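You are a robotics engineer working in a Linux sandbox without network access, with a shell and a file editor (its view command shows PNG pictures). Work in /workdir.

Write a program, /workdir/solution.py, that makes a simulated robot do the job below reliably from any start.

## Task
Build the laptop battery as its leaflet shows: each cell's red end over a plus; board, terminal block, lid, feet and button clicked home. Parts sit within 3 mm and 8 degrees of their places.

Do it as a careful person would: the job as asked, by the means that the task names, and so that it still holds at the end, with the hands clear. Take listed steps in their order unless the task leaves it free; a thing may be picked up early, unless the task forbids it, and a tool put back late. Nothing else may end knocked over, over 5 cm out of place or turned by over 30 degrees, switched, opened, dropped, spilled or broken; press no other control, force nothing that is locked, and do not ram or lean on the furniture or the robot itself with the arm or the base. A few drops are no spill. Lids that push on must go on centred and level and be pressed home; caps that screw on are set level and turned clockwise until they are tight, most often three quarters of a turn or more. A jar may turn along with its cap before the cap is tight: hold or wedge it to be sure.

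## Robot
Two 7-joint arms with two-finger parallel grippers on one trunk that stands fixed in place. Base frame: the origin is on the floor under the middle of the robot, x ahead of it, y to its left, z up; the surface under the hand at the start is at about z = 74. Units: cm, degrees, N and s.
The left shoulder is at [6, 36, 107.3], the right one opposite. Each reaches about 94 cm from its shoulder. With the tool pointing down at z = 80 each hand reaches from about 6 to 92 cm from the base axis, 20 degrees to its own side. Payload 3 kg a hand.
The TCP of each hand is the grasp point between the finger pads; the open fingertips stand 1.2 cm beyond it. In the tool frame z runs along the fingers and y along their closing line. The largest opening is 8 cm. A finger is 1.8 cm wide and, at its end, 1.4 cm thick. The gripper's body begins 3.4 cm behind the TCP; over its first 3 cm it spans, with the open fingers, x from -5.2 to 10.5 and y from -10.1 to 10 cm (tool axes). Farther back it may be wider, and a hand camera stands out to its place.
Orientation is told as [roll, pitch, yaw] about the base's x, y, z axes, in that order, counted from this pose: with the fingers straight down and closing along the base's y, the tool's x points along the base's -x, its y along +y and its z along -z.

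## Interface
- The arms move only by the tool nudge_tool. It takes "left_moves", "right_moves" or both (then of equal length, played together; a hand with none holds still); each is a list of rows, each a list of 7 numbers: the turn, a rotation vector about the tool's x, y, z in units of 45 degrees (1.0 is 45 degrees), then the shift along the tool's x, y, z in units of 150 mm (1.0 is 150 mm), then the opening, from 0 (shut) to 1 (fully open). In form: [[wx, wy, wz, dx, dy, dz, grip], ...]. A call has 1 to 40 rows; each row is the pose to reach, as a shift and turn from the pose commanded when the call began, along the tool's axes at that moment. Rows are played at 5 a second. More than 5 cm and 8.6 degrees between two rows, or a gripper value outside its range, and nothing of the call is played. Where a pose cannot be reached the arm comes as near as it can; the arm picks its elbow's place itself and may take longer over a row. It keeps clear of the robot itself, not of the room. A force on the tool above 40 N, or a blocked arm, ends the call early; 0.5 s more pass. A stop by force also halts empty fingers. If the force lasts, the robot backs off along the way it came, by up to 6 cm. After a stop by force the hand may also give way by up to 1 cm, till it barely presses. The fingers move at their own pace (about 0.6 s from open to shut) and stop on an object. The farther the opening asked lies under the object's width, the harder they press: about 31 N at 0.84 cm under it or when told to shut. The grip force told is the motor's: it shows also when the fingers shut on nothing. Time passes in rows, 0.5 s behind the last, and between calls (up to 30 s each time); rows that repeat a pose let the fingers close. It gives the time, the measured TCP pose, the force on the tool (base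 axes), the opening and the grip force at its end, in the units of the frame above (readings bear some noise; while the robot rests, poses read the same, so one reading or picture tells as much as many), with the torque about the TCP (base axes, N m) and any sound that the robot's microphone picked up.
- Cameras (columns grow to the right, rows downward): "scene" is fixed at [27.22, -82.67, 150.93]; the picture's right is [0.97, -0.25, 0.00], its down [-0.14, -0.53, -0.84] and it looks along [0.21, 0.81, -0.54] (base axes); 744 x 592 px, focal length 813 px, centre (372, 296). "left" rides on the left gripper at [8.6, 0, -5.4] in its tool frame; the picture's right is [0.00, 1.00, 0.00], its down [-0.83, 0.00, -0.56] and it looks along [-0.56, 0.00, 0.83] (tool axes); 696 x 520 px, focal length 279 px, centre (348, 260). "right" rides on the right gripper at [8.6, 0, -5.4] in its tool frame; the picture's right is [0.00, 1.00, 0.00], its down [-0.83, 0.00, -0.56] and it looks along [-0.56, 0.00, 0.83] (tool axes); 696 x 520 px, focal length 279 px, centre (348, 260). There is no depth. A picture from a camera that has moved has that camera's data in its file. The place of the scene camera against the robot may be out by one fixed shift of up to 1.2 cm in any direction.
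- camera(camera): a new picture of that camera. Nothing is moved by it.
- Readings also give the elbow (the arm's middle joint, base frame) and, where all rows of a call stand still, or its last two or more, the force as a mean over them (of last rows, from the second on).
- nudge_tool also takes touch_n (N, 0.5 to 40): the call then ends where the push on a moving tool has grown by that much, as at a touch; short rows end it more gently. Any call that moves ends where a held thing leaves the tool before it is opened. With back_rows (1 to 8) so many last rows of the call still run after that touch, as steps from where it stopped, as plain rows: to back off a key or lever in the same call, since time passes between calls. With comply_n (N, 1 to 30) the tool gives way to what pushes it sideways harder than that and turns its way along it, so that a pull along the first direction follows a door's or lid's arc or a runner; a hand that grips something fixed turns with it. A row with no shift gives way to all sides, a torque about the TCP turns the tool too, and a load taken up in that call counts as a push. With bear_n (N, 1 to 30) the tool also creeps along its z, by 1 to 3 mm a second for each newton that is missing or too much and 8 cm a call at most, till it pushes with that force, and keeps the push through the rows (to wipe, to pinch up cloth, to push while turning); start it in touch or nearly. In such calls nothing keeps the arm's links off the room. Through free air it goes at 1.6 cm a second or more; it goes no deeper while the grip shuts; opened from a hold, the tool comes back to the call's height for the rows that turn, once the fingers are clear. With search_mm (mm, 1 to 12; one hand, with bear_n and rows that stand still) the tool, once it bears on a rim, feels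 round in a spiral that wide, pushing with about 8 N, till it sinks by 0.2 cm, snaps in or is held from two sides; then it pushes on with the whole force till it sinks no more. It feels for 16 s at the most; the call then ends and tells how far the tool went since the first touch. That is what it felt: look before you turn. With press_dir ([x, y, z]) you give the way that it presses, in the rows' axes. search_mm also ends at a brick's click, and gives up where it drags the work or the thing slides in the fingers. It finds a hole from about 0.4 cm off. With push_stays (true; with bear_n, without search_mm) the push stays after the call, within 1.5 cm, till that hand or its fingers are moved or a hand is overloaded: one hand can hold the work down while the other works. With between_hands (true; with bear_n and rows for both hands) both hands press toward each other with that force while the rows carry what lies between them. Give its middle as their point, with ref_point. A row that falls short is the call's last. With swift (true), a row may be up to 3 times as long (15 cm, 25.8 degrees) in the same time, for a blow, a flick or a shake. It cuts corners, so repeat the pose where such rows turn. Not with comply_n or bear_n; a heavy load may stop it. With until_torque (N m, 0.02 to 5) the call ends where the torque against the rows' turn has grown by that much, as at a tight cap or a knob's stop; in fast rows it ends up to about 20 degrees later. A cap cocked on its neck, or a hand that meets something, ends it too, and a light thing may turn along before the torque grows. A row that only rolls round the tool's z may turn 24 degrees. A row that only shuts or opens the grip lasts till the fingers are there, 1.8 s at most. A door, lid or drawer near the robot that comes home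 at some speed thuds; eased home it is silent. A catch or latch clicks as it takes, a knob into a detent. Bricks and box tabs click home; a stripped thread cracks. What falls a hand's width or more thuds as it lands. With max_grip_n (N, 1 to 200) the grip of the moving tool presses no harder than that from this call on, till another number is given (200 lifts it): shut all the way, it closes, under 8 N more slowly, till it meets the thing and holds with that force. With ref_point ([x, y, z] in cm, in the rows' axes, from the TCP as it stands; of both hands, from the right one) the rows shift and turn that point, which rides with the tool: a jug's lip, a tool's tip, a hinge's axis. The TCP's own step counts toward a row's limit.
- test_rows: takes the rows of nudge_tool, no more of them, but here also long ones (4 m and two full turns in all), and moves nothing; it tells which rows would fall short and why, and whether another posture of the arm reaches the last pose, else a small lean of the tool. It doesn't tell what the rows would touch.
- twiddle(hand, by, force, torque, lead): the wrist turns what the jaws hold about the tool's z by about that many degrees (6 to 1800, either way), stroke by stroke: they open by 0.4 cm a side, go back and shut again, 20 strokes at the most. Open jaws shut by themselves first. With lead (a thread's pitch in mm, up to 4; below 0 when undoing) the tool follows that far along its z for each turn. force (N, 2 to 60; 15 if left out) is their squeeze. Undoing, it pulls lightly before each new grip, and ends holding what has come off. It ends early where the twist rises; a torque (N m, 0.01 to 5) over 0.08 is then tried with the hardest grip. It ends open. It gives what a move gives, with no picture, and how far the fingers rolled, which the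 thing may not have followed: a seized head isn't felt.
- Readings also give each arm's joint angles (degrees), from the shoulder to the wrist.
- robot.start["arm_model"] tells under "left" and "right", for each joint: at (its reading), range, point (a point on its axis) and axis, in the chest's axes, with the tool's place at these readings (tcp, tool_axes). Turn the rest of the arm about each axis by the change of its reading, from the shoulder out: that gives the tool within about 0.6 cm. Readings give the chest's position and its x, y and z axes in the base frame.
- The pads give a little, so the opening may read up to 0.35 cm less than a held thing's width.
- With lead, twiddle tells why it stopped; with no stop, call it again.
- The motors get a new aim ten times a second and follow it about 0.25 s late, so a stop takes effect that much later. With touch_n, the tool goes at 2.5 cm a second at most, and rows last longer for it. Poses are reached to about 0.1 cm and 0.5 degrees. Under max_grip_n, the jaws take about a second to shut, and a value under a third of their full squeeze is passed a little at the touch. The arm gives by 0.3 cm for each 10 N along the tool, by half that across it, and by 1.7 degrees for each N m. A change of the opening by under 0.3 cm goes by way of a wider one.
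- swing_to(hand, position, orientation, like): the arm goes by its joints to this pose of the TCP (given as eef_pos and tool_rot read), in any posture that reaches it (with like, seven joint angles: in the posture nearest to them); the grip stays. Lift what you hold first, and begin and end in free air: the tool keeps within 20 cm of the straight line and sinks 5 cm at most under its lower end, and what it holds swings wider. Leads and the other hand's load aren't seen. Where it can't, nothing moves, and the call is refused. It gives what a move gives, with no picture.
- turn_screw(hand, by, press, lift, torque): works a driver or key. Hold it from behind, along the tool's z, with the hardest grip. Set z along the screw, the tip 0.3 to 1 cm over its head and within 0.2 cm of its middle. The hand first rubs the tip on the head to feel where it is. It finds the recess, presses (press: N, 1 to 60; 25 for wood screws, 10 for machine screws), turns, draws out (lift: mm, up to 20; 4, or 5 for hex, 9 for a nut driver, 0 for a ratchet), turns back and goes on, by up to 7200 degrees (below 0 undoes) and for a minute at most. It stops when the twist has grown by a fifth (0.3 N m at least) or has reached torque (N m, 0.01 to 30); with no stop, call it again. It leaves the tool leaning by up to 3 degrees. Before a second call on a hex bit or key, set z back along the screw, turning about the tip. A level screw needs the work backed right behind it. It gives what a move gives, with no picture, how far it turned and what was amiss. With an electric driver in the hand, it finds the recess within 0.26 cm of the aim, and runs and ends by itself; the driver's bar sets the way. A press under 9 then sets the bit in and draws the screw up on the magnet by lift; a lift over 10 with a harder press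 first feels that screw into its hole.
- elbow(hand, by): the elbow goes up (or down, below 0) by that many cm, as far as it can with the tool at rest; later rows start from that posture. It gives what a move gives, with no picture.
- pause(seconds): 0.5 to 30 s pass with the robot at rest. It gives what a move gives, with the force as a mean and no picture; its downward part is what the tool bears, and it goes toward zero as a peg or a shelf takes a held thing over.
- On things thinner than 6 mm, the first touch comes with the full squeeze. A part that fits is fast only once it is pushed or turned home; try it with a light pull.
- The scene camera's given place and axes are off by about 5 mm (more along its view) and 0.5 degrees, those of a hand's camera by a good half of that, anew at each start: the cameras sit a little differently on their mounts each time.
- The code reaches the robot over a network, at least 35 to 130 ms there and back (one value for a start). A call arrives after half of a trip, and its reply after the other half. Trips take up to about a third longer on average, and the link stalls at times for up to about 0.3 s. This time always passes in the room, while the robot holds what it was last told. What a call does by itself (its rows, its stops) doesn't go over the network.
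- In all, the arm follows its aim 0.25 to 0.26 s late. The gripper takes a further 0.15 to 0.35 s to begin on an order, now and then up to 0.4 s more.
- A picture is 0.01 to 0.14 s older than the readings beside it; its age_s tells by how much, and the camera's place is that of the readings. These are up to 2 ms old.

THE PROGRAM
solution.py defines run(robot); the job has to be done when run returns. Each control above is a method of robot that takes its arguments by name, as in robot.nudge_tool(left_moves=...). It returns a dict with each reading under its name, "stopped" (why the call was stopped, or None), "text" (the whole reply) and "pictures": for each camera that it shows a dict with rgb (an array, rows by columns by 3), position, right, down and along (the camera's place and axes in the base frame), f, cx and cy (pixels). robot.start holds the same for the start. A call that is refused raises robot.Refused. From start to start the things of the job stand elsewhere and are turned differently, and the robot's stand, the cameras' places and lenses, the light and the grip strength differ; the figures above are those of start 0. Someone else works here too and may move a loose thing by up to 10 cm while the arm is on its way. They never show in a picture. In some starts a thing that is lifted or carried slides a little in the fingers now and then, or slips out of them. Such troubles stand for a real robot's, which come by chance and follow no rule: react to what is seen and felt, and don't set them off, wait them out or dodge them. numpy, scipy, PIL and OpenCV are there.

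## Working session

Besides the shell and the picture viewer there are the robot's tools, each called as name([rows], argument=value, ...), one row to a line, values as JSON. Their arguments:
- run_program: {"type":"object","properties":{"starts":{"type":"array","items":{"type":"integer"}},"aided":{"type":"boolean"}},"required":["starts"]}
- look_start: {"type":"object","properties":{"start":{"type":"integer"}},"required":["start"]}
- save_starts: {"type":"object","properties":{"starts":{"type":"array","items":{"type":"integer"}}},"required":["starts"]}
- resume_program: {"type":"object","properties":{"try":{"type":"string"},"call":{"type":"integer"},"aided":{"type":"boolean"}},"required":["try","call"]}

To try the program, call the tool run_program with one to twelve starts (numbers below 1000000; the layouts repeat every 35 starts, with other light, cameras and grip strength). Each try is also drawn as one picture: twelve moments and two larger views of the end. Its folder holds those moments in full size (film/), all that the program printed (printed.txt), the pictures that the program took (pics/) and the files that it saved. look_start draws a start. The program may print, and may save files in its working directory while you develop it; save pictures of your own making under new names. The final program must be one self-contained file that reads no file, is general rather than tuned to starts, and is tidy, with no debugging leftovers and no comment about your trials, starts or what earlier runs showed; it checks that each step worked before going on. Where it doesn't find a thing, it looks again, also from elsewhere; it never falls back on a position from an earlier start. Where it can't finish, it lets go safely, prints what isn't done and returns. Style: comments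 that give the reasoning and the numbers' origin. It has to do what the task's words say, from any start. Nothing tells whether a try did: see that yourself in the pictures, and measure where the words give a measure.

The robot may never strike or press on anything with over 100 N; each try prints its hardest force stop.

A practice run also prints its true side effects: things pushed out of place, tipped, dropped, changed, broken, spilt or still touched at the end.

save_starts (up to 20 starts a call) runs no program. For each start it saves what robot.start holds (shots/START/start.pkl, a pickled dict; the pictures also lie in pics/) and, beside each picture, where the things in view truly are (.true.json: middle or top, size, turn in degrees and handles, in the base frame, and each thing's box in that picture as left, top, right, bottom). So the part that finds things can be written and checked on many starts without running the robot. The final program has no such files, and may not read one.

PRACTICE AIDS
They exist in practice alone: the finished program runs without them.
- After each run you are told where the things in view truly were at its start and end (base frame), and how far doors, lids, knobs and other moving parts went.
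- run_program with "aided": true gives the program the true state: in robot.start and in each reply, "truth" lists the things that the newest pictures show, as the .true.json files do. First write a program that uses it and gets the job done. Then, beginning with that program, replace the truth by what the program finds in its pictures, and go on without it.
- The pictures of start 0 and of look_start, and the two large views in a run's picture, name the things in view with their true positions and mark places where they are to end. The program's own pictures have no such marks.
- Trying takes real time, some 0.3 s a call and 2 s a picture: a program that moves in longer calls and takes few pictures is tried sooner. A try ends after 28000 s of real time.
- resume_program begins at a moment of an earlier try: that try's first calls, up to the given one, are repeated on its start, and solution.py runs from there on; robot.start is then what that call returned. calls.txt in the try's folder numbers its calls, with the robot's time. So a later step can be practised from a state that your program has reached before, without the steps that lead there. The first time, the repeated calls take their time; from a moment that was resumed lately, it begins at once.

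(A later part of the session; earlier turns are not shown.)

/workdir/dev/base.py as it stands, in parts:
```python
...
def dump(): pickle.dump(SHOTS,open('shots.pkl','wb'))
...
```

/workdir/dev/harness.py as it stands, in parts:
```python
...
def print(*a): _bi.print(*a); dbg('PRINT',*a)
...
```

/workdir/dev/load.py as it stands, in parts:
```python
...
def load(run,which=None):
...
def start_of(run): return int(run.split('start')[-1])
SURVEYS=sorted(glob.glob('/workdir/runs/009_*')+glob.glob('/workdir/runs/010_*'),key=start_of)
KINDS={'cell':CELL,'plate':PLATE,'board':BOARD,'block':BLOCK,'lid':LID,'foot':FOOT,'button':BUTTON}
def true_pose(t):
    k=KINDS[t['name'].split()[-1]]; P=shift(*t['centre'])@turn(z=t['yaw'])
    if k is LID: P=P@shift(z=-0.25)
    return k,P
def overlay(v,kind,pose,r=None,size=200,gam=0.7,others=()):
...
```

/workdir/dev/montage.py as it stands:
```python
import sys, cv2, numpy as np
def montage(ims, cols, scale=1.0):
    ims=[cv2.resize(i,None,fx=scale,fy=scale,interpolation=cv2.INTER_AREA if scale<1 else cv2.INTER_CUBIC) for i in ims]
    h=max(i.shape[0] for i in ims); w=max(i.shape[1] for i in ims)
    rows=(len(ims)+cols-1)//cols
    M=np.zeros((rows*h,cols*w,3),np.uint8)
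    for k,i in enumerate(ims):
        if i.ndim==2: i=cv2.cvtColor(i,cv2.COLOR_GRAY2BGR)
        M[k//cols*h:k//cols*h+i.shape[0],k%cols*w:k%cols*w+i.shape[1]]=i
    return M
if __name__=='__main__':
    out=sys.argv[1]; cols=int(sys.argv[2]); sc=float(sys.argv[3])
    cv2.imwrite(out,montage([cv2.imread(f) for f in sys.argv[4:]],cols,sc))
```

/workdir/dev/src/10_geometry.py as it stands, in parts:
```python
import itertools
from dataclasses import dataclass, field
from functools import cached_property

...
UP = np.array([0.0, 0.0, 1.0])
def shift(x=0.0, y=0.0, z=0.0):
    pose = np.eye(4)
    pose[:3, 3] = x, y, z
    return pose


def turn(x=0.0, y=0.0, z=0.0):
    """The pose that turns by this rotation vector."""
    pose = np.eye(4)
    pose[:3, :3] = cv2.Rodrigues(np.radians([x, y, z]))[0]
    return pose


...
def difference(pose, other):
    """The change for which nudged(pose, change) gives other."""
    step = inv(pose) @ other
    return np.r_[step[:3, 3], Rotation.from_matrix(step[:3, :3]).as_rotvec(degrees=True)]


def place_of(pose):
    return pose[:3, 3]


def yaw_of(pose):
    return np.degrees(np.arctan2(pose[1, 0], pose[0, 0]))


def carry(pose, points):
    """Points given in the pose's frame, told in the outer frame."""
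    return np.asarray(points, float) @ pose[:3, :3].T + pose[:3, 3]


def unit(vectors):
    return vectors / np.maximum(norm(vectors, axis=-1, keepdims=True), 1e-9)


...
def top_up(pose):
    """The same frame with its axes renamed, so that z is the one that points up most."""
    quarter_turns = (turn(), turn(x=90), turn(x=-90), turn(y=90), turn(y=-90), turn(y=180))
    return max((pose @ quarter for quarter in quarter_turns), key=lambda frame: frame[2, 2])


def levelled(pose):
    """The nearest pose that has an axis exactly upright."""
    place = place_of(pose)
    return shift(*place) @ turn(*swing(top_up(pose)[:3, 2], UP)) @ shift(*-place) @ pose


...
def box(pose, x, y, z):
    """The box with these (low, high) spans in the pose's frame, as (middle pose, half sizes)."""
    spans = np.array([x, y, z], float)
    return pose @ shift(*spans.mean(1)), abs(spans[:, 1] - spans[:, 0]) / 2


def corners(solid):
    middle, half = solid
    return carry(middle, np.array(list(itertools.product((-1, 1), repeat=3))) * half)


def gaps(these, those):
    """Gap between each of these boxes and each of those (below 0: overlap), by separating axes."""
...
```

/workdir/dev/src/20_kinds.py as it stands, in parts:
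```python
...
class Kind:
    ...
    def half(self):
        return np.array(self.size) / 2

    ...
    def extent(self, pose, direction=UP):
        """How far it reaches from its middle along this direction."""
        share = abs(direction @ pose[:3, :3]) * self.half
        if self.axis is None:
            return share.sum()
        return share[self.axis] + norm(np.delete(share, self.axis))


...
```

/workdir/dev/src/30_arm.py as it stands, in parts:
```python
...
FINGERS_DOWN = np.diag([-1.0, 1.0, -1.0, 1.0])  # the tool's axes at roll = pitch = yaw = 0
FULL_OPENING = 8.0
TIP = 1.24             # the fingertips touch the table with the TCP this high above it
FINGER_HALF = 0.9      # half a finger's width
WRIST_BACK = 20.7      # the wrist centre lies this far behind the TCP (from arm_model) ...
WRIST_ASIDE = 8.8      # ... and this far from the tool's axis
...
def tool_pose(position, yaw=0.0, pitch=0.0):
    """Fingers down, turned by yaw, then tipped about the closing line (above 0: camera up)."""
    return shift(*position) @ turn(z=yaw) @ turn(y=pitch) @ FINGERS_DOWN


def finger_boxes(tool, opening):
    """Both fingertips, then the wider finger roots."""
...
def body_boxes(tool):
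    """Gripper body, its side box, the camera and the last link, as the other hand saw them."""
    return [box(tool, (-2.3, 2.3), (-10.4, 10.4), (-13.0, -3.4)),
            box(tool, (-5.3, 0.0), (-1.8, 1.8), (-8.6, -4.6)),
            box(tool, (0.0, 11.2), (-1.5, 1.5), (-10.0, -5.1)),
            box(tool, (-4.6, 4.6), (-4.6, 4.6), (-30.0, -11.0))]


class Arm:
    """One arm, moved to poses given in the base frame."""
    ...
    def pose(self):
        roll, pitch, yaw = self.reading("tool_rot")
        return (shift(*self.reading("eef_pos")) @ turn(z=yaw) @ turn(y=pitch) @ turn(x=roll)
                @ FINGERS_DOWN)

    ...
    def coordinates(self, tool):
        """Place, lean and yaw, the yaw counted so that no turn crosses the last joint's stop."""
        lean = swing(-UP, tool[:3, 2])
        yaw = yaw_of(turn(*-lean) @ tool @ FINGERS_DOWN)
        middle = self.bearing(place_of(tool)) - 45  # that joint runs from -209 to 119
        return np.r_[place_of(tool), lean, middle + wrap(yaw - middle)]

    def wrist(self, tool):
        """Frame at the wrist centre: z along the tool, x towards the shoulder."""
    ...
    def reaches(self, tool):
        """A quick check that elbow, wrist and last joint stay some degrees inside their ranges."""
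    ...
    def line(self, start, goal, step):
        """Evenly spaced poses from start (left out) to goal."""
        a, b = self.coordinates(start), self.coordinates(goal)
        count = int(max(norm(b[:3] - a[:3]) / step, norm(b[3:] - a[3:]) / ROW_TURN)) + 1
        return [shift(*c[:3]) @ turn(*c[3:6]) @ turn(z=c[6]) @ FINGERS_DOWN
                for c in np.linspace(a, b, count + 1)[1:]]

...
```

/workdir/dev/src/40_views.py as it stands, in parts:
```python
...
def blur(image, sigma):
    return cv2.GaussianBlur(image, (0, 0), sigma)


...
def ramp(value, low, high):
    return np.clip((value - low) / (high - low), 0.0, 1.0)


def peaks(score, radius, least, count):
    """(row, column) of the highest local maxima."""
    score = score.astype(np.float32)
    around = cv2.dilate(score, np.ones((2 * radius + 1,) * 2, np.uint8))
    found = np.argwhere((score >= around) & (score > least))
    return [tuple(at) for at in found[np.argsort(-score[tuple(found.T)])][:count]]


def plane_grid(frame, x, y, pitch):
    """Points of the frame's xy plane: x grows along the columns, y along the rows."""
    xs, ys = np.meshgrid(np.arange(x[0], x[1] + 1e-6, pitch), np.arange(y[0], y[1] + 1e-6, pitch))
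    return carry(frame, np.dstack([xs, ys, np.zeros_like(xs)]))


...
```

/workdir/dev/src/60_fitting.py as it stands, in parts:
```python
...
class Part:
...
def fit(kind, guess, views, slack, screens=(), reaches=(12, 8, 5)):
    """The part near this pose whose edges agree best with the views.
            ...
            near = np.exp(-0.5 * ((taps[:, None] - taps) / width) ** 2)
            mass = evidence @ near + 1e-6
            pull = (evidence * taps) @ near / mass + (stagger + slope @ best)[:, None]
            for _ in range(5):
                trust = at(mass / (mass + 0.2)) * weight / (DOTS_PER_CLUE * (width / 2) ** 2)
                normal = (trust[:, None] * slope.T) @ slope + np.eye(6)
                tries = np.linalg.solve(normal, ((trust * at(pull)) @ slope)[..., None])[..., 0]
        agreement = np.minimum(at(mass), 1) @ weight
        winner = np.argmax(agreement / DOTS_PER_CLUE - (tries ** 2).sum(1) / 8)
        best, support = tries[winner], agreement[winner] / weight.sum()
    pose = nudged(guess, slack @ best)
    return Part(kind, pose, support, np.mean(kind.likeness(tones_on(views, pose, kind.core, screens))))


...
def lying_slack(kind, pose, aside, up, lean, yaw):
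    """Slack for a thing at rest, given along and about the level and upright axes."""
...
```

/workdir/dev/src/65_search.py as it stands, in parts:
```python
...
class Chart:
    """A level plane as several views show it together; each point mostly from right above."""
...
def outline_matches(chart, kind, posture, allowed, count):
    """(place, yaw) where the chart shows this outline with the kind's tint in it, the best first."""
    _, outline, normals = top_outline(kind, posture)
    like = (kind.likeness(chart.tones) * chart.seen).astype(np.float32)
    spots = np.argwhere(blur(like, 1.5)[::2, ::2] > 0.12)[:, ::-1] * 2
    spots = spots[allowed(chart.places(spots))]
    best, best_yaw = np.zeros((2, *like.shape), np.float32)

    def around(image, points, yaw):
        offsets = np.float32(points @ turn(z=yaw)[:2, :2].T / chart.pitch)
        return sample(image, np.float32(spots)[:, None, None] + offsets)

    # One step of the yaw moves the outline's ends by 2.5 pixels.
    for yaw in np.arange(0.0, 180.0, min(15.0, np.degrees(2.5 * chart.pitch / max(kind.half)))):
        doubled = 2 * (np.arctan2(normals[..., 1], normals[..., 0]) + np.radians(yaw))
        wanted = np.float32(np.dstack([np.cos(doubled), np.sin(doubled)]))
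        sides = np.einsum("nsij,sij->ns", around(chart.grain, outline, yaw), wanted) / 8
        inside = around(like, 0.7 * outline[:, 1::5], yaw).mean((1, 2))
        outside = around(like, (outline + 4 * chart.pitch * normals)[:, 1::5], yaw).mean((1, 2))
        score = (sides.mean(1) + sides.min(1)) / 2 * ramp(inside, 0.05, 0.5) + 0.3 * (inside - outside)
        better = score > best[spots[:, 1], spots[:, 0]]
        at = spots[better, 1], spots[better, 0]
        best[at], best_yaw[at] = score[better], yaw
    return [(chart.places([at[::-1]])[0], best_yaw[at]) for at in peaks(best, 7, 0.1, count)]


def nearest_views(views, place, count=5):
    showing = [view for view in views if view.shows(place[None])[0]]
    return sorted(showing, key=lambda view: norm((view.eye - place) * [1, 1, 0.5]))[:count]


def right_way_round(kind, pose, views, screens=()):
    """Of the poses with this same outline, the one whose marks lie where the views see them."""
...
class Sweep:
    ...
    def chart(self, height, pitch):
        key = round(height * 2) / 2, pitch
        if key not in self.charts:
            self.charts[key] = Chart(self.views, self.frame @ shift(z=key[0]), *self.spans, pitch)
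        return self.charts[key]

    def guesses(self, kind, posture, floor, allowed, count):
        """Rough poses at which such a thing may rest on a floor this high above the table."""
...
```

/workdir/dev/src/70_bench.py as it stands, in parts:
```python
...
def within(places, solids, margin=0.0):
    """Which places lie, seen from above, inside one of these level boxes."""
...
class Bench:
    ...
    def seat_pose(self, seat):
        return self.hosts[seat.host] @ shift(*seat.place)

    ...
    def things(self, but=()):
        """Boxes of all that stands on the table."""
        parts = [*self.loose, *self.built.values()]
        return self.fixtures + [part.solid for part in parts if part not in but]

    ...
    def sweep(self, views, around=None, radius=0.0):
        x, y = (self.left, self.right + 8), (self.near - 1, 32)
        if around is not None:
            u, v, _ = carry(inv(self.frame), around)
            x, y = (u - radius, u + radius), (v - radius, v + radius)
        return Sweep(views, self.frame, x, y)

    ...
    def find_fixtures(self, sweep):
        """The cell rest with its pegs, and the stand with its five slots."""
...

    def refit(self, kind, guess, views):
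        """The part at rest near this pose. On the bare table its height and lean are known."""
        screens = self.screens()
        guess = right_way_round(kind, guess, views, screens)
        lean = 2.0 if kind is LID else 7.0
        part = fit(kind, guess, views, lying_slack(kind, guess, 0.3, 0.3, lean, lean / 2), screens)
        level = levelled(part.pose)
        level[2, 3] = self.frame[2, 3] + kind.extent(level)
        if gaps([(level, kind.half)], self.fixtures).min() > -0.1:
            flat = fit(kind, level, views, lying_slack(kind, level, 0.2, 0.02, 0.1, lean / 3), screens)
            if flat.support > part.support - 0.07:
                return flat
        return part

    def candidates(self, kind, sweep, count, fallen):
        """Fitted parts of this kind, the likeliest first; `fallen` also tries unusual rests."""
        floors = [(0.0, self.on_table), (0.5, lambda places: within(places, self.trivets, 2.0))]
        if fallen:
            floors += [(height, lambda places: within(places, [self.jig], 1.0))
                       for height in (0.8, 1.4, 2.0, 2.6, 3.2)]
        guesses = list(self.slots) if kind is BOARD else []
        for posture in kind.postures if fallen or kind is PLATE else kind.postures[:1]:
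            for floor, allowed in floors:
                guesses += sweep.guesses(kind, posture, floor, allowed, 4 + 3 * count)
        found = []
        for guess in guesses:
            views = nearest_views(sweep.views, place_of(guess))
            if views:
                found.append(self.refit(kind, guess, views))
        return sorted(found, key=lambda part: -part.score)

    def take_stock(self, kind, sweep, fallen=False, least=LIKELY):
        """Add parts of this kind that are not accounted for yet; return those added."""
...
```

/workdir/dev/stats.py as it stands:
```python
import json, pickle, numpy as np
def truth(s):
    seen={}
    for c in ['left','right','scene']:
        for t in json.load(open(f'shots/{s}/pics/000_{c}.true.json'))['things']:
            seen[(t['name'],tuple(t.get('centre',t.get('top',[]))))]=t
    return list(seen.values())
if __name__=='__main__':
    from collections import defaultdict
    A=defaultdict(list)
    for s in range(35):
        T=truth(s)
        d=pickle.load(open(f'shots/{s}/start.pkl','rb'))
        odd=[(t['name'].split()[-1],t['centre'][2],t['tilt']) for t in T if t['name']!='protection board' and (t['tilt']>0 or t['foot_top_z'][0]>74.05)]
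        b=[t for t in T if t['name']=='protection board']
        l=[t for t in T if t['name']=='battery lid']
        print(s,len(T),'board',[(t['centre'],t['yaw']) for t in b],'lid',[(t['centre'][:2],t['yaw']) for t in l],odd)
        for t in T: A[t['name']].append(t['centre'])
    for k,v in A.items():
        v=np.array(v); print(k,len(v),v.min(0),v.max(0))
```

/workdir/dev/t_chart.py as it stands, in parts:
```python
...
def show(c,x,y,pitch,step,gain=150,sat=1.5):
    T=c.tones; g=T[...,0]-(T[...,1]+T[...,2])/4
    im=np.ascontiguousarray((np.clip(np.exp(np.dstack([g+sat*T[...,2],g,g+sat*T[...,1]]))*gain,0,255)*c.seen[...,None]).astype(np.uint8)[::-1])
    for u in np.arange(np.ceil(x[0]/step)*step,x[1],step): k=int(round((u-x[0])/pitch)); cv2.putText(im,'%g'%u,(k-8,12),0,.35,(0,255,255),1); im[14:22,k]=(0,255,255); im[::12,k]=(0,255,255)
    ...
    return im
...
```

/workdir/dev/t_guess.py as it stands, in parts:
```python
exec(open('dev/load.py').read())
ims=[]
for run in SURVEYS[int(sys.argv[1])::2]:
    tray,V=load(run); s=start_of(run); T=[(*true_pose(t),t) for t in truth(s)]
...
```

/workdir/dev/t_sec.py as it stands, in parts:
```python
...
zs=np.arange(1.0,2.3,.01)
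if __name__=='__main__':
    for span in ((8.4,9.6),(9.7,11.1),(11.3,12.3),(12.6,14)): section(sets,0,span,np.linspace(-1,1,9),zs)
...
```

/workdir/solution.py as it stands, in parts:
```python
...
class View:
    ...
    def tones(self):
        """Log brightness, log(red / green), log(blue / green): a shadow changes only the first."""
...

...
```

View /workdir/out/c.png

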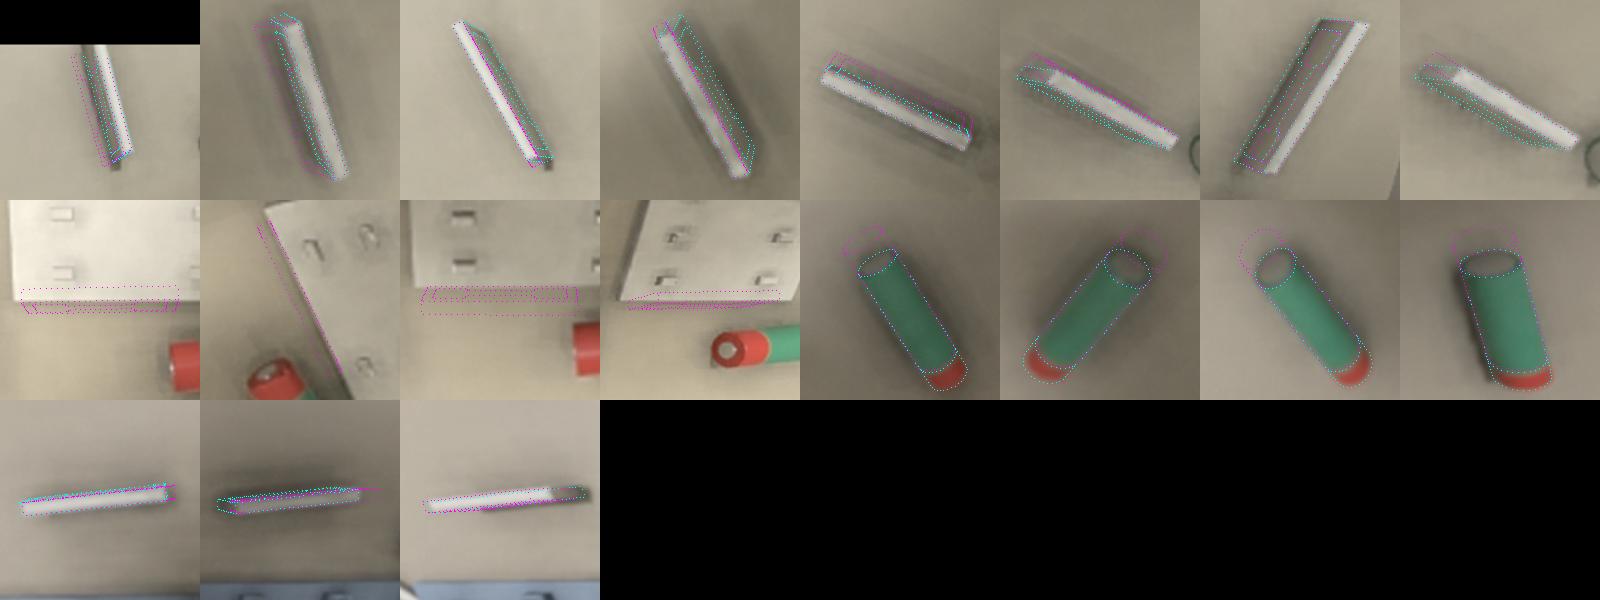

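```bash
cd /workdir && python - <<'E'
p='/workdir/dev/src/70_bench.py'
s=open(p).read()
a=s.index('    def refit'); b=s.index('    def candidates')
s=s[:a]+'''    def refit(self, kind, guess, views):
        """The part at rest near this pose: level on the table, unless something props it up."""
        screens = self.screens()
        guess = right_way_round(kind, guess, views, screens)
        lean = 2.0 if kind is LID else 6.0
        level = levelled(guess)
        level[2, 3] = self.frame[2, 3] + kind.extent(level)
        flat = fit(kind, level, views, lying_slack(kind, level, 0.3, 0.02, 0.1, lean / 2), screens)
        props = self.fixtures + [part.solid for part in self.loose if norm(part.place - flat.place) > 1]
        if gaps([flat.solid], props).min() > 0.5:
            return flat
        propped = fit(kind, guess, views, lying_slack(kind, guess, 0.3, 0.3, lean, lean / 2), screens)
        has_room = gaps([flat.solid], self.fixtures).min() > -0.25
        return flat if has_room and flat.support > propped.support - 0.06 else propped

'''+s[b:]
open(p,'w').write(s)
p='/workdir/dev/src/60_fitting.py'
s=open(p).read()
s=s.replace("(tries ** 2).sum(1) / 8)","(tries ** 2).sum(1) / 2)")
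open(p,'w').write(s)
p='/workdir/dev/src/65_search.py'
s=open(p).read()
s=s.replace('''    spots = np.argwhere(blur(like, 1.5)[::2, ::2] > 0.12)[:, ::-1] * 2
''','''    busy = blur(norm(chart.grain, axis=-1), 6) > (0.12 if max(kind.size) < 10 else 0.0)
    spots = np.argwhere((busy & (blur(like, 1.5) > 0.12))[::2, ::2])[:, ::-1] * 2
''').replace("peaks(best, 7, 0.1, count)","peaks(best, 4, 0.08, count)")
open(p,'w').write(s)
E
cat > dev/t_one.py <<'E'
exec(open('dev/t_chart.py').read().split("if __name__")[0])
tray,V=load('runs/010_start1'); B=Bench(V,tray); S=B.sweep(V); B.find_fixtures(S)
t=[t for t in truth(1) if t['centre']==[61.6,36.9,75.5]][0]; k,P=true_pose(t)
vs=nearest_views(V,place_of(P)); p=B.refit(k,P,vs); print(p.place,p.score,difference(P,p.pose))
t0=time.time(); G=S.guesses(k,UPRIGHT,.5,lambda q: within(q,B.trivets,2),60); print(time.time()-t0,[(i,(place_of(g)-place_of(P)).round(1),round(yaw_of(g))) for i,g in enumerate(G) if norm(place_of(g)-place_of(P))<2])
print([carry(inv(tray),place_of(g))[:2].round().tolist() for g in G[:20]])
x,y=(-26,-17),(-2,7)
cv2.imwrite('out/a.png',montage([overlay(v,k,p.pose,size=260) for v in vs]+[show(Chart(V,tray@shift(z=2.5),x,y,.035),x,y,.035,5,100)],6))
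E
python dev/t_one.py
```

```text
[61.53921484 36.88637176 75.47469901] 0.5920063054178758 [ 2.56849017e-03  6.22412028e-02 -2.53009861e-02 -4.06309441e+00
  1.17137557e-01 -3.32369148e-01]
1.6745927333831787 [(15, array([ 0.7,  0.6, -0.1]), 86), (22, array([-0.3, -0. , -0.1]), -79)]
[[-18.0, 13.0], [-26.0, 10.0], [-26.0, 11.0], [-28.0, 9.0], [-9.0, -9.0], [-28.0, 9.0], [-23.0, 12.0], [-29.0, -10.0], [-8.0, -9.0], [-18.0, 13.0], [-23.0, 11.0], [-21.0, 8.0], [-26.0, -12.0], [-22.0, 11.0], [-11.0, -9.0], [-22.0, 4.0], [-28.0, 9.0], [-13.0, -14.0], [-23.0, 10.0], [-26.0, 10.0]]
```

View /workdir/out/a.png

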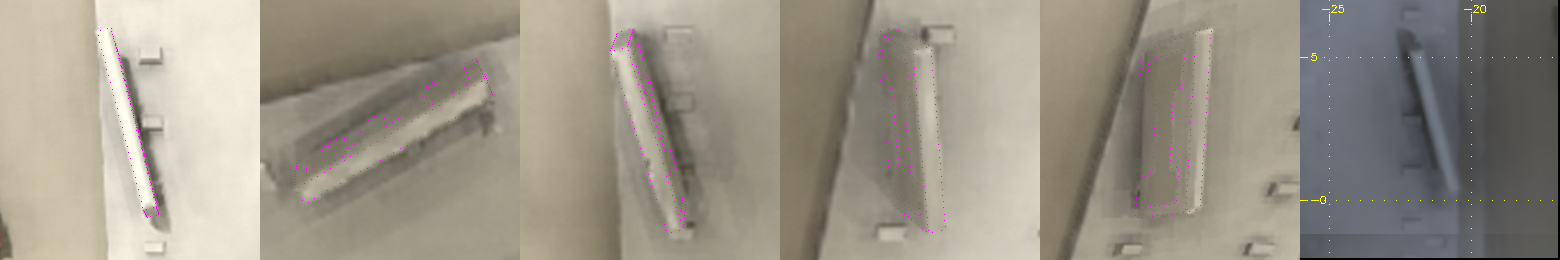

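```bash
cd /workdir && python - <<'E'
p='/workdir/dev/src/65_search.py'
s=open(p).read()
a=s.index('        inside = around(like'); b=s.index('        better = score')
s=s[:a]+'''        inner, outer = 0.7 * outline[:, 1::5], (outline + 3.5 * chart.pitch * normals)[:, 1::5]
        contrast = around(standing_out, inner, yaw) - around(standing_out, outer, yaw)
        sides += 0.4 * np.clip(contrast, -0.7, 0.7).mean(2)
        tinted = ramp(around(like, inner, yaw).mean((1, 2)), 0.05, 0.5)
        score = (sides.mean(1) + sides.min(1)) / 2 * tinted
'''+s[b:]
s=s.replace('''    busy = blur''','''    # A plate may stand on the white cell rest, so it has to stand out by brightness instead.
    standing_out = 3 * chart.tones[..., 0] if kind is PLATE else like
    busy = blur''')
open(p,'w').write(s)
E
export OMP_NUM_THREADS=1 OPENBLAS_NUM_THREADS=1; python dev/t_guess.py 0 > out/0.txt 2>&1 & python dev/t_guess.py 1 > out/1.txt 2>&1; wait; cat out/0.txt out/1.txt | grep -v "an edge"
```

```text
 0 -40.5 30.1 -24.0 fx2 |lid .82 |cell .73 .70 .75 .73 .72 .70 |block .60 |button .67 |board .77 |foot .75 .66 |plate .62 .62 .57 .60 35
 2 -40.1 30.1 -24.3 fx2 |lid .80 |cell .72 .63 .65 .67 .71 .72 |block .59 |button .62 |board .69 |foot .66 .68 |plate .53 .52 .58 .51 35
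 5 -40.3 30.0 -24.4 fx2 |lid .82 |cell .75 .76 .79 .78 .75 .80 |block .73 |button .73 |board .82 |foot .77 .80 |plate .64 .66 .70 .68 37
 9 -40.5 30.0 -24.0 fx2 |lid .75 |cell .74 .70 .71 .64 .63 .69 |block .48 |button .62 |board .65 |foot .73 .60 |plate .57 .52 .54 .54 34
12 -40.6 30.0 -23.9 fx2 |lid .83 |cell .67 .78 .71 .70 .70 .67 |block .63 |button .68 |board .79 |foot .69 .75 |plate .56 .62 .61 .65 36
21 -40.4 30.1 -24.1 fx2 |lid .84 |cell .71 .78 .79 .74 .73 .76 |block .69 |button .72 |board .81 |foot .72 .74 |plate .61 .63 .66 .66 38
31 -40.4 30.1 -23.9 fx2 |lid .84 |cell .77 .75 .70 .75 .72 .74 |block .74 |button .73 |board .77 |foot .74 .70 |plate .50 .55 .61 .60 40
 1 -40.3 30.1 -24.4 fx2 |lid .80 |cell .75 .74 .73 .75 .73 .75 |block .68 |button .70 |board .79 |foot .72 .76 |plate .65 .60 .70 .59 35
 3 -40.4 30.1 -24.3 fx2 |lid .82 |cell .71 .79 .74 .78 .74 .75 |block .66 |button .65 |board .72 |foot .74 .71 |plate .65 .65 .74 .60 35
 8 -40.1 30.0 -24.0 fx2 |lid .73 |cell .60 .63 .68 .55 .66 .71 |block .55 |button .61 |board .64 |foot .55 .57 |plate .51 .57 .53 .51 33
10 -40.4 30.0 -23.9 fx2 |lid .84 |cell .76 .71 .75 .75 .74 .69 |block .73 |button .65 |board .74 |foot .66 .71 |plate .55 .56 .72 .55 34
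17 -40.4 30.0 -24.1 fx2 |lid .80 |cell .68 .70 .72 .71 .73 .70 |block .59 |button .61 |board .79 |foot .72 .70 |plate .62 .61 .63 .60 37
25 -40.3 30.1 -24.1 fx2 |lid .82 |cell .76 .75 .76 .77 .77 .75 |block .71 |button .65 |board .78 |foot .68 .71 |plate .69 .62 .65 .63 34
```

```bash
cd /workdir && cat > dev/src/80_planner.py <<'E'
# ---------------------------------------------------------------------------
# Planning grips, ways and viewpoints
# ---------------------------------------------------------------------------

CLEAR_HEIGHT = 5.0     # above this nothing is in the way: the finished battery is 4.6 high
BITE_POINTS = np.array(list(itertools.product(np.linspace(-0.9, 0.9, 13), [0], np.linspace(-TIP, 1, 15))))


@dataclass
class Grip:
    tool: np.ndarray       # the tool's pose in the part's frame
    width: float
    cost: float
    exact: bool            # whether it is good enough to build the part in
    opening: float = 0.0


@dataclass
class Plan:
    part: Part
    grip: Grip
    cost: float
    goal: np.ndarray       # the part's pose at the end
    final: bool            # whether that is its seat; if not, it is set down to be gripped anew


def lowest(solids):
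    return min(corners(solid)[:, 2].min() for solid in solids)


def uprightness(kind, pose):
    return max((pose @ twin)[2, 2] for twin in kind.twins)


@cache
def biting(pitch, depth):
    """The tool whose pads reach this deep below the origin, with the part below it centred there."""
    pads = carry(turn(y=pitch), BITE_POINTS)
    rise = -pads[:, 2].min() - depth
    return tool_pose((-pads[pads[:, 2] + rise < 0, 0].mean(), 0, rise), 0, pitch)


def grips_on(part):
    """Ways to pinch the part from above, the best first."""
    kind, top, grips = part.kind, top_up(part.pose), []
    disc = kind.axis is not None and abs(part.pose[2, kind.axis]) > 0.7
    for yaw in range(0, 360, 45 if disc else 90):
        frame = top @ turn(z=yaw)
        length, width, height = (2 * kind.extent(part.pose, axis) for axis in frame[:3, :3].T)
        closing = np.argmax(abs(frame[:3, 1] @ part.pose[:3, :3]))
        if width > FULL_OPENING - 1:
            continue
        proper = closing in kind.pinch and uprightness(kind, part.pose) > 0.7
        shares = (0.0,) if disc or closing == kind.axis else (0.0, 0.13, -0.13, 0.25, -0.25, 0.38, -0.38)
        # Closing fingers turn a slim thing into line, so they need not start in line with it.
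        skews = (0, 12, -12, 25, -25, 38, -38) if width < 2 and length > 1.9 * width else (0,)
        for pitch, share, skew in itertools.product((0, 10, -10, 20, -20, 30, -30, 40, 50), shares, skews):
            depth = min(kind.bite + 0.005 * abs(pitch) + (0 if proper else 0.2), height - 0.07)
            tool = frame @ shift(share * length, 0, height / 2) @ turn(z=skew) @ biting(pitch, round(depth, 2))
            cost = (abs(pitch) / 12 + 6 * abs(share) + abs(skew) / 6
                    + (kind.pinch.index(closing) if proper and not disc else 0))
            exact = proper and not skew and abs(pitch) <= 20 and abs(share) <= (0.25 if length > 4 else 0)
            grips.append(Grip(inv(part.pose) @ tool, width, cost, exact, skewed_width(width, skew)))
    return sorted(grips, key=lambda grip: grip.cost)


def skewed_width(width, skew):
    angle = np.radians(abs(skew))
    return width / np.cos(angle) + 2 * FINGER_HALF * np.tan(angle)


class Planner:
    def __init__(self, arm, bench):
        self.arm, self.bench = arm, bench
        # A place from where any turn of the hand is free: before the tray, at an easy reach.
        self.hub = carry(bench.frame, (0, -6, 14))
        outward = (self.hub - arm.shoulder) * [1, 1, 0]
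        self.hub += unit(outward) * (np.clip(norm(outward), 46, 60) - norm(outward))

    def body(self, tool):
        return body_boxes(tool) + [box(self.arm.wrist(tool), (-9, 6), (-6, 6), (-9, 6))]

    def airy(self, tool, opening, load=(), margin=0.6):
        """Whether the hand gets there and keeps off the wall and the leaflet."""
        solids = [*self.body(tool), *finger_boxes(tool, opening), *load]
        return self.arm.reaches(tool) and gaps(solids, self.bench.tall).min() > margin

    def fits(self, tool, opening, part, things):
        """Whether the hand has room down at this part, with these things around."""
        return (self.airy(tool, opening)
                and gaps(self.body(tool), [self.bench.table, part.solid, *things]).min() > 0.15
                and gaps(finger_boxes(tool, opening), [self.bench.table, *things]).min() > 0.02
                and gaps(finger_boxes(tool, opening + 0.3), things).min() > 0.02)

    def hover(self, tool, load=()):
        """The pose right above this one from which the hand and its load can travel."""
        bottom = lowest([*finger_boxes(tool, FULL_OPENING), *body_boxes(tool), *load])
        return shift(z=max(0.0, self.bench.frame[2, 3] + CLEAR_HEIGHT - bottom)) @ tool

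    def effort(self, start, goal):
        """A small cost for turning the wrist, which takes most of the travel time."""
        return abs(self.arm.coordinates(start)[6] - self.arm.coordinates(goal)[6]) / 360

    def with_room(self, part, grip, things):
        """The grip with the widest opening for which there is room, or None."""
        tool = part.pose @ grip.tool
        if self.airy(tool, grip.opening):
            for spare, cost in ((1.4, 0.0), (0.8, 0.4), (0.4, 1.5)):
                opening = min(grip.opening + spare, FULL_OPENING)
                if self.fits(tool, opening, part, things):
                    return replace(grip, opening=opening, cost=grip.cost + cost)
        return None

    def drop_at(self, seat, tool):
        """How far above its seat the part stays when the fingers come down on the rim."""
        rim = {TRAY: TRAY_RIM, LID: LID_TOP}[seat.host] - (1.0 if seat.kind is LID else 0.0)
        tips = lowest(finger_boxes(tool, 2 * seat.kind.extent(self.bench.seat_pose(seat), tool[:3, 1])))
        return max(0.0, self.bench.hosts[seat.host][2, 3] + rim + 0.06 - tips)

    def to_seat(self, part, seat, things):
        """The best plan that takes the part straight to its seat, or None."""
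        best = None
        neighbours = [other.solid for other in self.bench.built.values() if other.kind is not LID]
        for grip in grips_on(part):
            if best and grip.cost >= best.cost:
                break
            grip = self.with_room(part, grip, things) if grip.exact else None
            for twin in part.kind.twins if grip else ():
                goal = self.bench.seat_pose(seat) @ twin
                start, tool = part.pose @ grip.tool, goal @ grip.tool
                cost = grip.cost + self.effort(self.arm.aim, start) + self.effort(start, tool)
                if tool[2, 2] > -0.8 or (best and cost >= best.cost):
                    continue
                drop = self.drop_at(seat, tool)
                fingers = finger_boxes(shift(z=drop) @ tool, grip.width)
                if (drop < (0.55 if part.kind is CELL else 0.03) and self.airy(tool, grip.opening)
                        and gaps(fingers, [self.bench.table, *neighbours]).min() > -0.15):
                    best = Plan(part, grip, cost, goal, True)
        return best

    def free_spots(self, part, things):
        """Places on the bare table, roomy and in easy reach, the best first."""
        bench = self.bench
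        spots = plane_grid(bench.frame, (bench.left + 12, bench.right), (bench.near + 6, 20), 1.5).reshape(-1, 3)
        room = gaps([(shift(*spot + 0.3 * UP), np.zeros(3)) for spot in spots],
                    [bench.under_leaflet, *things]).min(1) - max(part.kind.half[:2])
        reach = norm((spots - self.arm.shoulder)[:, :2], axis=1)
        worth = np.minimum(room, 4) - norm(spots - part.place, axis=1) / 30 - ramp(abs(reach - 54), 12, 26) * 4
        chosen = []
        for index in np.argsort(-worth):
            if room[index] > 0 and all(norm(spots[index] - spot) > 4 for spot in chosen):
                chosen.append(spots[index])
        return chosen[:8]

    def rests(self, part, grip, spots, righting):
        """Poses in which the part can be let go, each with the one that it settles into."""
        top = inv(part.pose) @ top_up(part.pose)
        postures = [(inv(top), inv(top))]
        if righting:
            # The hand tips by 82 degrees at most over the table; the part falls into the rest.
            closing = np.round(grip.tool[:3, 1])
            postures = [(inv(top) @ turn(*closing * side * angle), inv(top) @ turn(*closing * side * 90))
                        for angle in (90, 85, 82) for side in (-1, 1)]
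            postures = [(held, settled) for held, settled in postures if (held @ grip.tool)[2, 2] < -0.6
                        and uprightness(part.kind, settled) > uprightness(part.kind, inv(top)) + 0.5]
        for spot, (held, settled), yaw in itertools.product(spots, postures, range(0, 360, 30)):
            yield [shift(*spot + part.kind.extent(posture) * UP) @ turn(z=yaw_of(part.pose @ top) + yaw) @ posture
                   for posture in (held, settled)]

    def to_table(self, part, seat, things):
        """A plan that sets the part down where it can be gripped better, more upright if need be."""
        spots = self.free_spots(part, self.bench.things(but=[part]))
        for righting in (True, False) if uprightness(part.kind, part.pose) < 0.7 else (False,):
            for grip in grips_on(part):
                if righting and next(self.rests(part, grip, spots, righting), None) is None:
                    continue
                grip = self.with_room(part, grip, things)
                for goal, settled in self.rests(part, grip, spots, righting) if grip else ():
                    if (self.fits(goal @ grip.tool, grip.width + 1.2, Part(part.kind, goal), things)
                            and self.promising(Part(part.kind, settled), seat, things, righting)):
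                        return Plan(part, grip, grip.cost + 10, goal, False)
        return None

    def promising(self, part, seat, things, righted):
        """Whether the job can go on once the part rests like this."""
        if seat is None:
            return True
        if uprightness(part.kind, part.pose) > 0.7:
            return self.to_seat(part, seat, things) is not None
        return righted or any(self.with_room(part, grip, things) for grip in grips_on(part)
                              if next(self.rests(part, grip, [part.place], True), None))

    def route(self, goal, opening, held=None):
        """Poses to pass, goal included, on a free way from where the hand is; None if there is none."""
        start = self.arm.aim

        def towards_hub(tool, share, lean):
            c = self.arm.coordinates(tool)
            return (shift(*c[:3] + share * (self.hub - c[:3])) @ turn(*lean * c[3:6]) @ turn(z=c[6])
                    @ FINGERS_DOWN)

        detours = [(), ((0.3, 1),), ((0.6, 0.5),), ((1, 0),), ((0.3, 1), (1, 0))]
        for out, back in sorted(itertools.product(range(len(detours)), repeat=2), key=sum):
            way = [*(towards_hub(start, *step) for step in detours[out]),
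                   *(towards_hub(goal, *step) for step in detours[back][::-1]), goal]
            poses = (pose for a, b in zip([start, *way], way) for pose in self.arm.line(a, b, 3.0))
            if all(self.passable(pose, start, goal, opening, held) for pose in poses):
                return way
        return None

    def passable(self, tool, start, goal, opening, held):
        # The arm cuts corners at speed, so the margin grows with the distance from both ends.
        away = min(norm(difference(end, tool) * [1, 1, 1, 0.1, 0.1, 0.1]) for end in (start, goal))
        load = [(tool @ held.pose, held.kind.half)] if held else []
        return away < 0.5 or self.airy(tool, opening, load, min(0.15 * away, 1.8))

    def viewpoints(self, place, height, yaws):
        """Free poses from which the camera sees this place, as nearly from above as can be."""
        inward = unit((self.hub - place) * [1, 1, 0])
        for aside, yaw, pitch in itertools.product(range(0, 30, 3), yaws, (12, 0, 25)):
            tool = tool_pose((0, 0, 0), yaw, pitch)
            tool = shift(*place + height * UP + aside * inward - carry(tool, CAMERA_AT)) @ tool
            ahead = carry(inv(tool), place) - CAMERA_AT
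            in_view = -0.2 < -ahead[0] / ahead[2] < 1.0 and abs(ahead[1]) < 0.8 * ahead[2]
            if in_view and self.airy(tool, FULL_OPENING, margin=2.0):
                yield tool


E
python - <<'E'
p='/workdir/dev/src/10_geometry.py'
s=open(p).read()
s=s.replace('import dataclass, field','import dataclass, replace').replace('import cached_property','import cache, cached_property')
open(p,'w').write(s)
p='/workdir/dev/src/30_arm.py'
s=open(p).read()
s=s.replace("WRIST_BACK =","CAMERA_AT = np.array([8.6, 0.0, -5.4])  # in the tool's frame, as the task gives it\nWRIST_BACK =")
open(p,'w').write(s)
E
cat > dev/t_plan.py <<'E'
exec(open('dev/load.py').read())
class FakeRobot:
    def __init__(s,n): s.start=pickle.load(open(f'shots/{n}/start.pkl','rb'))
def bench_of(run):
    f='out/bench_%d.pkl'%start_of(run)
    if not os.path.exists(f):
        tray,V=load(run); V=V[:20]; B=Bench(V,tray); S=B.sweep(V); B.find_fixtures(S)
        for k in (LID,CELL,BLOCK,BUTTON,BOARD,FOOT,PLATE): B.take_stock(k,S)
        d=dict(B.__dict__); d['loose']=[(p.kind.name,p.pose) for p in B.loose]; d['hosts']=None; pickle.dump(d,open(f,'wb'))
    d=pickle.load(open(f,'rb')); B=Bench.__new__(Bench); B.__dict__=d
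    B.loose=[Part(KINDS[n.split()[-1]],P) for n,P in d['loose']]; B.hosts={TRAY:B.frame}; B.hosts[LID]=B.seat_pose(SEATS[12]); return B
def describe(plan,arm):
    c=arm.coordinates(plan.part.pose@plan.grip.tool); return '%s%.1f'%('' if plan.final else 'R(u%.0f v%.0f d%.0f lean%.0f w%.1f)'%(*carry(inv(B.frame),plan.part.place)[:2],norm((plan.part.place-arm.shoulder)[:2]),norm(c[3:6]),plan.grip.width),plan.grip.cost)
if __name__=='__main__':
  for run in SURVEYS[int(sys.argv[1])::2]:
    s=start_of(run); B=bench_of(run); arm=Arm(FakeRobot(s),'left'); PL=Planner(arm,B); line='%2d'%s; t0=time.time()
    for seat in SEATS:
        line+=' '+seat.kind.name.split()[-1][:2]+':'
        for it in range(4):
            parts=[p for p in B.loose if p.kind is seat.kind]
            plans=[x for x in (PL.to_seat(p,seat,B.things([p])) for p in parts) if x] or [x for x in (PL.to_table(p,seat,B.things([p])) for p in parts) if x]
            if not plans:
                p=parts[0]; line+='FAIL(u%.1f v%.1f d%.0f yaw%.0f)'%(*carry(inv(B.frame),p.place)[:2],norm((p.place-arm.shoulder)[:2]),yaw_of(p.pose)); B.loose.remove(p); break
            plan=min(plans,key=lambda p:p.cost); line+=describe(plan,arm); held=Part(seat.kind,inv(plan.grip.tool))
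            for P,h in ((plan.part.pose,None),(plan.goal,held)):
                g=PL.hover(P@plan.grip.tool,[(P,seat.kind.half)]); r=PL.route(g,plan.grip.opening,h); arm.aim=g
                line+='NOROUTE' if r is None else '~'*(len(r)-1)
            plan.part.pose=plan.goal if plan.final else levelled(plan.goal)
            if plan.final: B.loose.remove(plan.part); B.built[seat]=plan.part; break
    print(line.replace(':0.0',''),'%.0fs'%(time.time()-t0),flush=True)
E
export OMP_NUM_THREADS=1 OPENBLAS_NUM_THREADS=1; python dev/t_plan.py 0 > out/0.txt 2>&1 & python dev/t_plan.py 1 > out/1.txt 2>&1; wait; cat out/0.txt out/1.txt
```

```text
 0 pl pl pl pl ce ce ce ce ce:R(u-33 v20 d80 lean10 w1.8)7.2~~0.0 ce:R(u-17 v3 d61 lean20 w1.8)8.10.0 bo bl li fo fo bu 4s
 2 pl pl pl pl ce ce ce:R(u-33 v-4 d50 lean0 w6.5)0.00.0 ce:R(u-23 v14 d67 lean0 w6.5)0.00.0 ce:R(u-5 v7 d61 lean0 w6.5)0.00.0 ce:R(u-31 v20 d74 lean0 w1.8)7.1NOROUTENOROUTE0.0 bo bl li:FAIL(u1.1 v11.3 d68 yaw-89) fo fo bu:1.8 6s
 5 pl pl pl pl:0.8 ce ce ce ce:0.8 ce:R(u-30 v-18 d36 lean0 w6.5)0.00.0 ce:R(u-34 v-9 d46 lean10 w1.8)7.20.0 bo bl li:FAIL(u-1.2 v14.8 d70 yaw-90) fo fo bu:0.4 3s
 9 pl pl pl pl ce ce ce ce ce:R(u-34 v-15 d47 lean0 w6.5)0.00.0 ce:R(u-24 v22 d80 lean10 w1.8)0.80.0 bo bl li:FAIL(u5.9 v14.2 d75 yaw-86) fo fo bu 2s
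12 pl pl pl pl:R(u-20 v12 d69 lean10 w1.9)0.0R(u14 v-12 d54 lean30 w5.2)4.00.0 ce ce:1.5 ce:R(u-36 v4 d65 lean20 w6.5)1.70.0 ce:R(u-33 v-14 d47 lean20 w6.5)1.70.0 ce:R(u-30 v11 d70 lean17 w1.8)3.70.0 ce:R(u-34 v-4 d57 lean10 w1.8)5.80.0 bo bl li~ fo fo bu 5s
21 pl pl pl pl:R(u-9 v-7 d61 lean3 w5.2)2.0R(u-19 v-18 d50 lean40 w5.2)4.80.0 ce ce ce ce:1.5 ce:2.3 ce:R(u-27 v15 d83 lean20 w6.5)1.70.0 bo bl li:FAIL(u2.6 v13.6 d85 yaw93) fo fo bu:1.8 4s
31 pl pl pl:1.8 pl:R(u4 v-14 d51 lean10 w1.9)1.9R(u26 v-18 d57 lean30 w5.2)4.00.0 ce ce ce:0.8 ce:3.2 ce:R(u-33 v-9 d58 lean0 w6.5)0.00.0 ce:R(u-22 v16 d79 lean10 w6.5)0.80.0 bo bl li fo fo bu 3s
 1 pl pl pl pl ceNOROUTE ce:1.2 ce:0.8 ce:R(u-34 v-16 d39 lean0 w6.5)0.00.0 ce:R(u-13 v6 d60 lean0 w6.5)0.00.0 ce:R(u-34 v-3 d51 lean10 w6.5)0.80.0 bo bl li:R(u-5 v14 d69 lean10 w5.8)3.10.0 fo fo bu:3.2 3s
 3 pl pl pl:R(u-33 v-14 d50 lean0 w0.5)2.00.0 pl:R(u26 v13 d89 lean40 w0.5)5.60.0 ce ce ce ce:R(u-5 v-21 d45 lean0 w6.5)0.00.0 ce:R(u-34 v-4 d60 lean10 w6.5)0.80.0~ ce:R(u-34 v16 d80 lean10 w1.8)0.80.0 bo bl li:1.5 fo fo bu 4s
 8 pl pl~~ pl:1.7 pl:FAIL(u9.4 v-13.7 d42 yaw-158) ce ce ce:1.6NOROUTENOROUTE ce:1.5 ce:R(u-7 v17 d61 lean0 w6.5)0.00.8 ce:R(u-33 v-13 d32 lean20 w1.8)3.90.0 bo bl:R(u-16 v-20 d23 lean30 w3.6)2.50.0 li:FAIL(u12.0 v13.2 d65 yaw99) fo fo:FAIL(u-2.7 v-6.0 d41 yaw-15) bu 7s
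10 pl pl pl pl:0.8 ce ce ce:R(u-11 v6 d69 lean0 w6.5)0.00.0 ce:R(u-19 v8 d71 lean0 w6.5)0.00.0 ce:R(u-35 v4 d69 lean10 w6.5)0.80.0 ce:FAIL(u-28.8 v22.9 d87 yaw-177) bo bl li:FAIL(u1.1 v11.2 d76 yaw-90) fo fo bu 5s
17 pl pl pl pl:R(u-19 v3 d50 lean3 w1.9)2.3R(u23 v12 d59 lean50 w5.2)5.70.0 ce ce ce ce:R(u-32 v-11 d45 lean0 w6.5)0.00.0~ ce:R(u-35 v13 d65 lean0 w1.8)3.5~0.0 ce:FAIL(u-36.3 v2.3 d57 yaw-169) bo bl:R(u5 v-19 d25 lean20 w1.0)1.70.0 li fo fo bu:0.8NOROUTENOROUTE 7s
25 pl pl pl:R(u-29 v-10 d49 lean5 w1.9)1.6R(u-37 v-5 d55 lean30 w5.2)3.50.0 pl:R(u20 v-18 d56 lean30 w5.2)4.00.0 ce ce ce:0.8 ce:2.4 ce:R(u-35 v8 d67 lean10 w6.5)0.80.0 ce:R(u-31 v16 d75 lean30 w1.8)6.70.0 bo bl li:2.3 fo fo bu 6s
```

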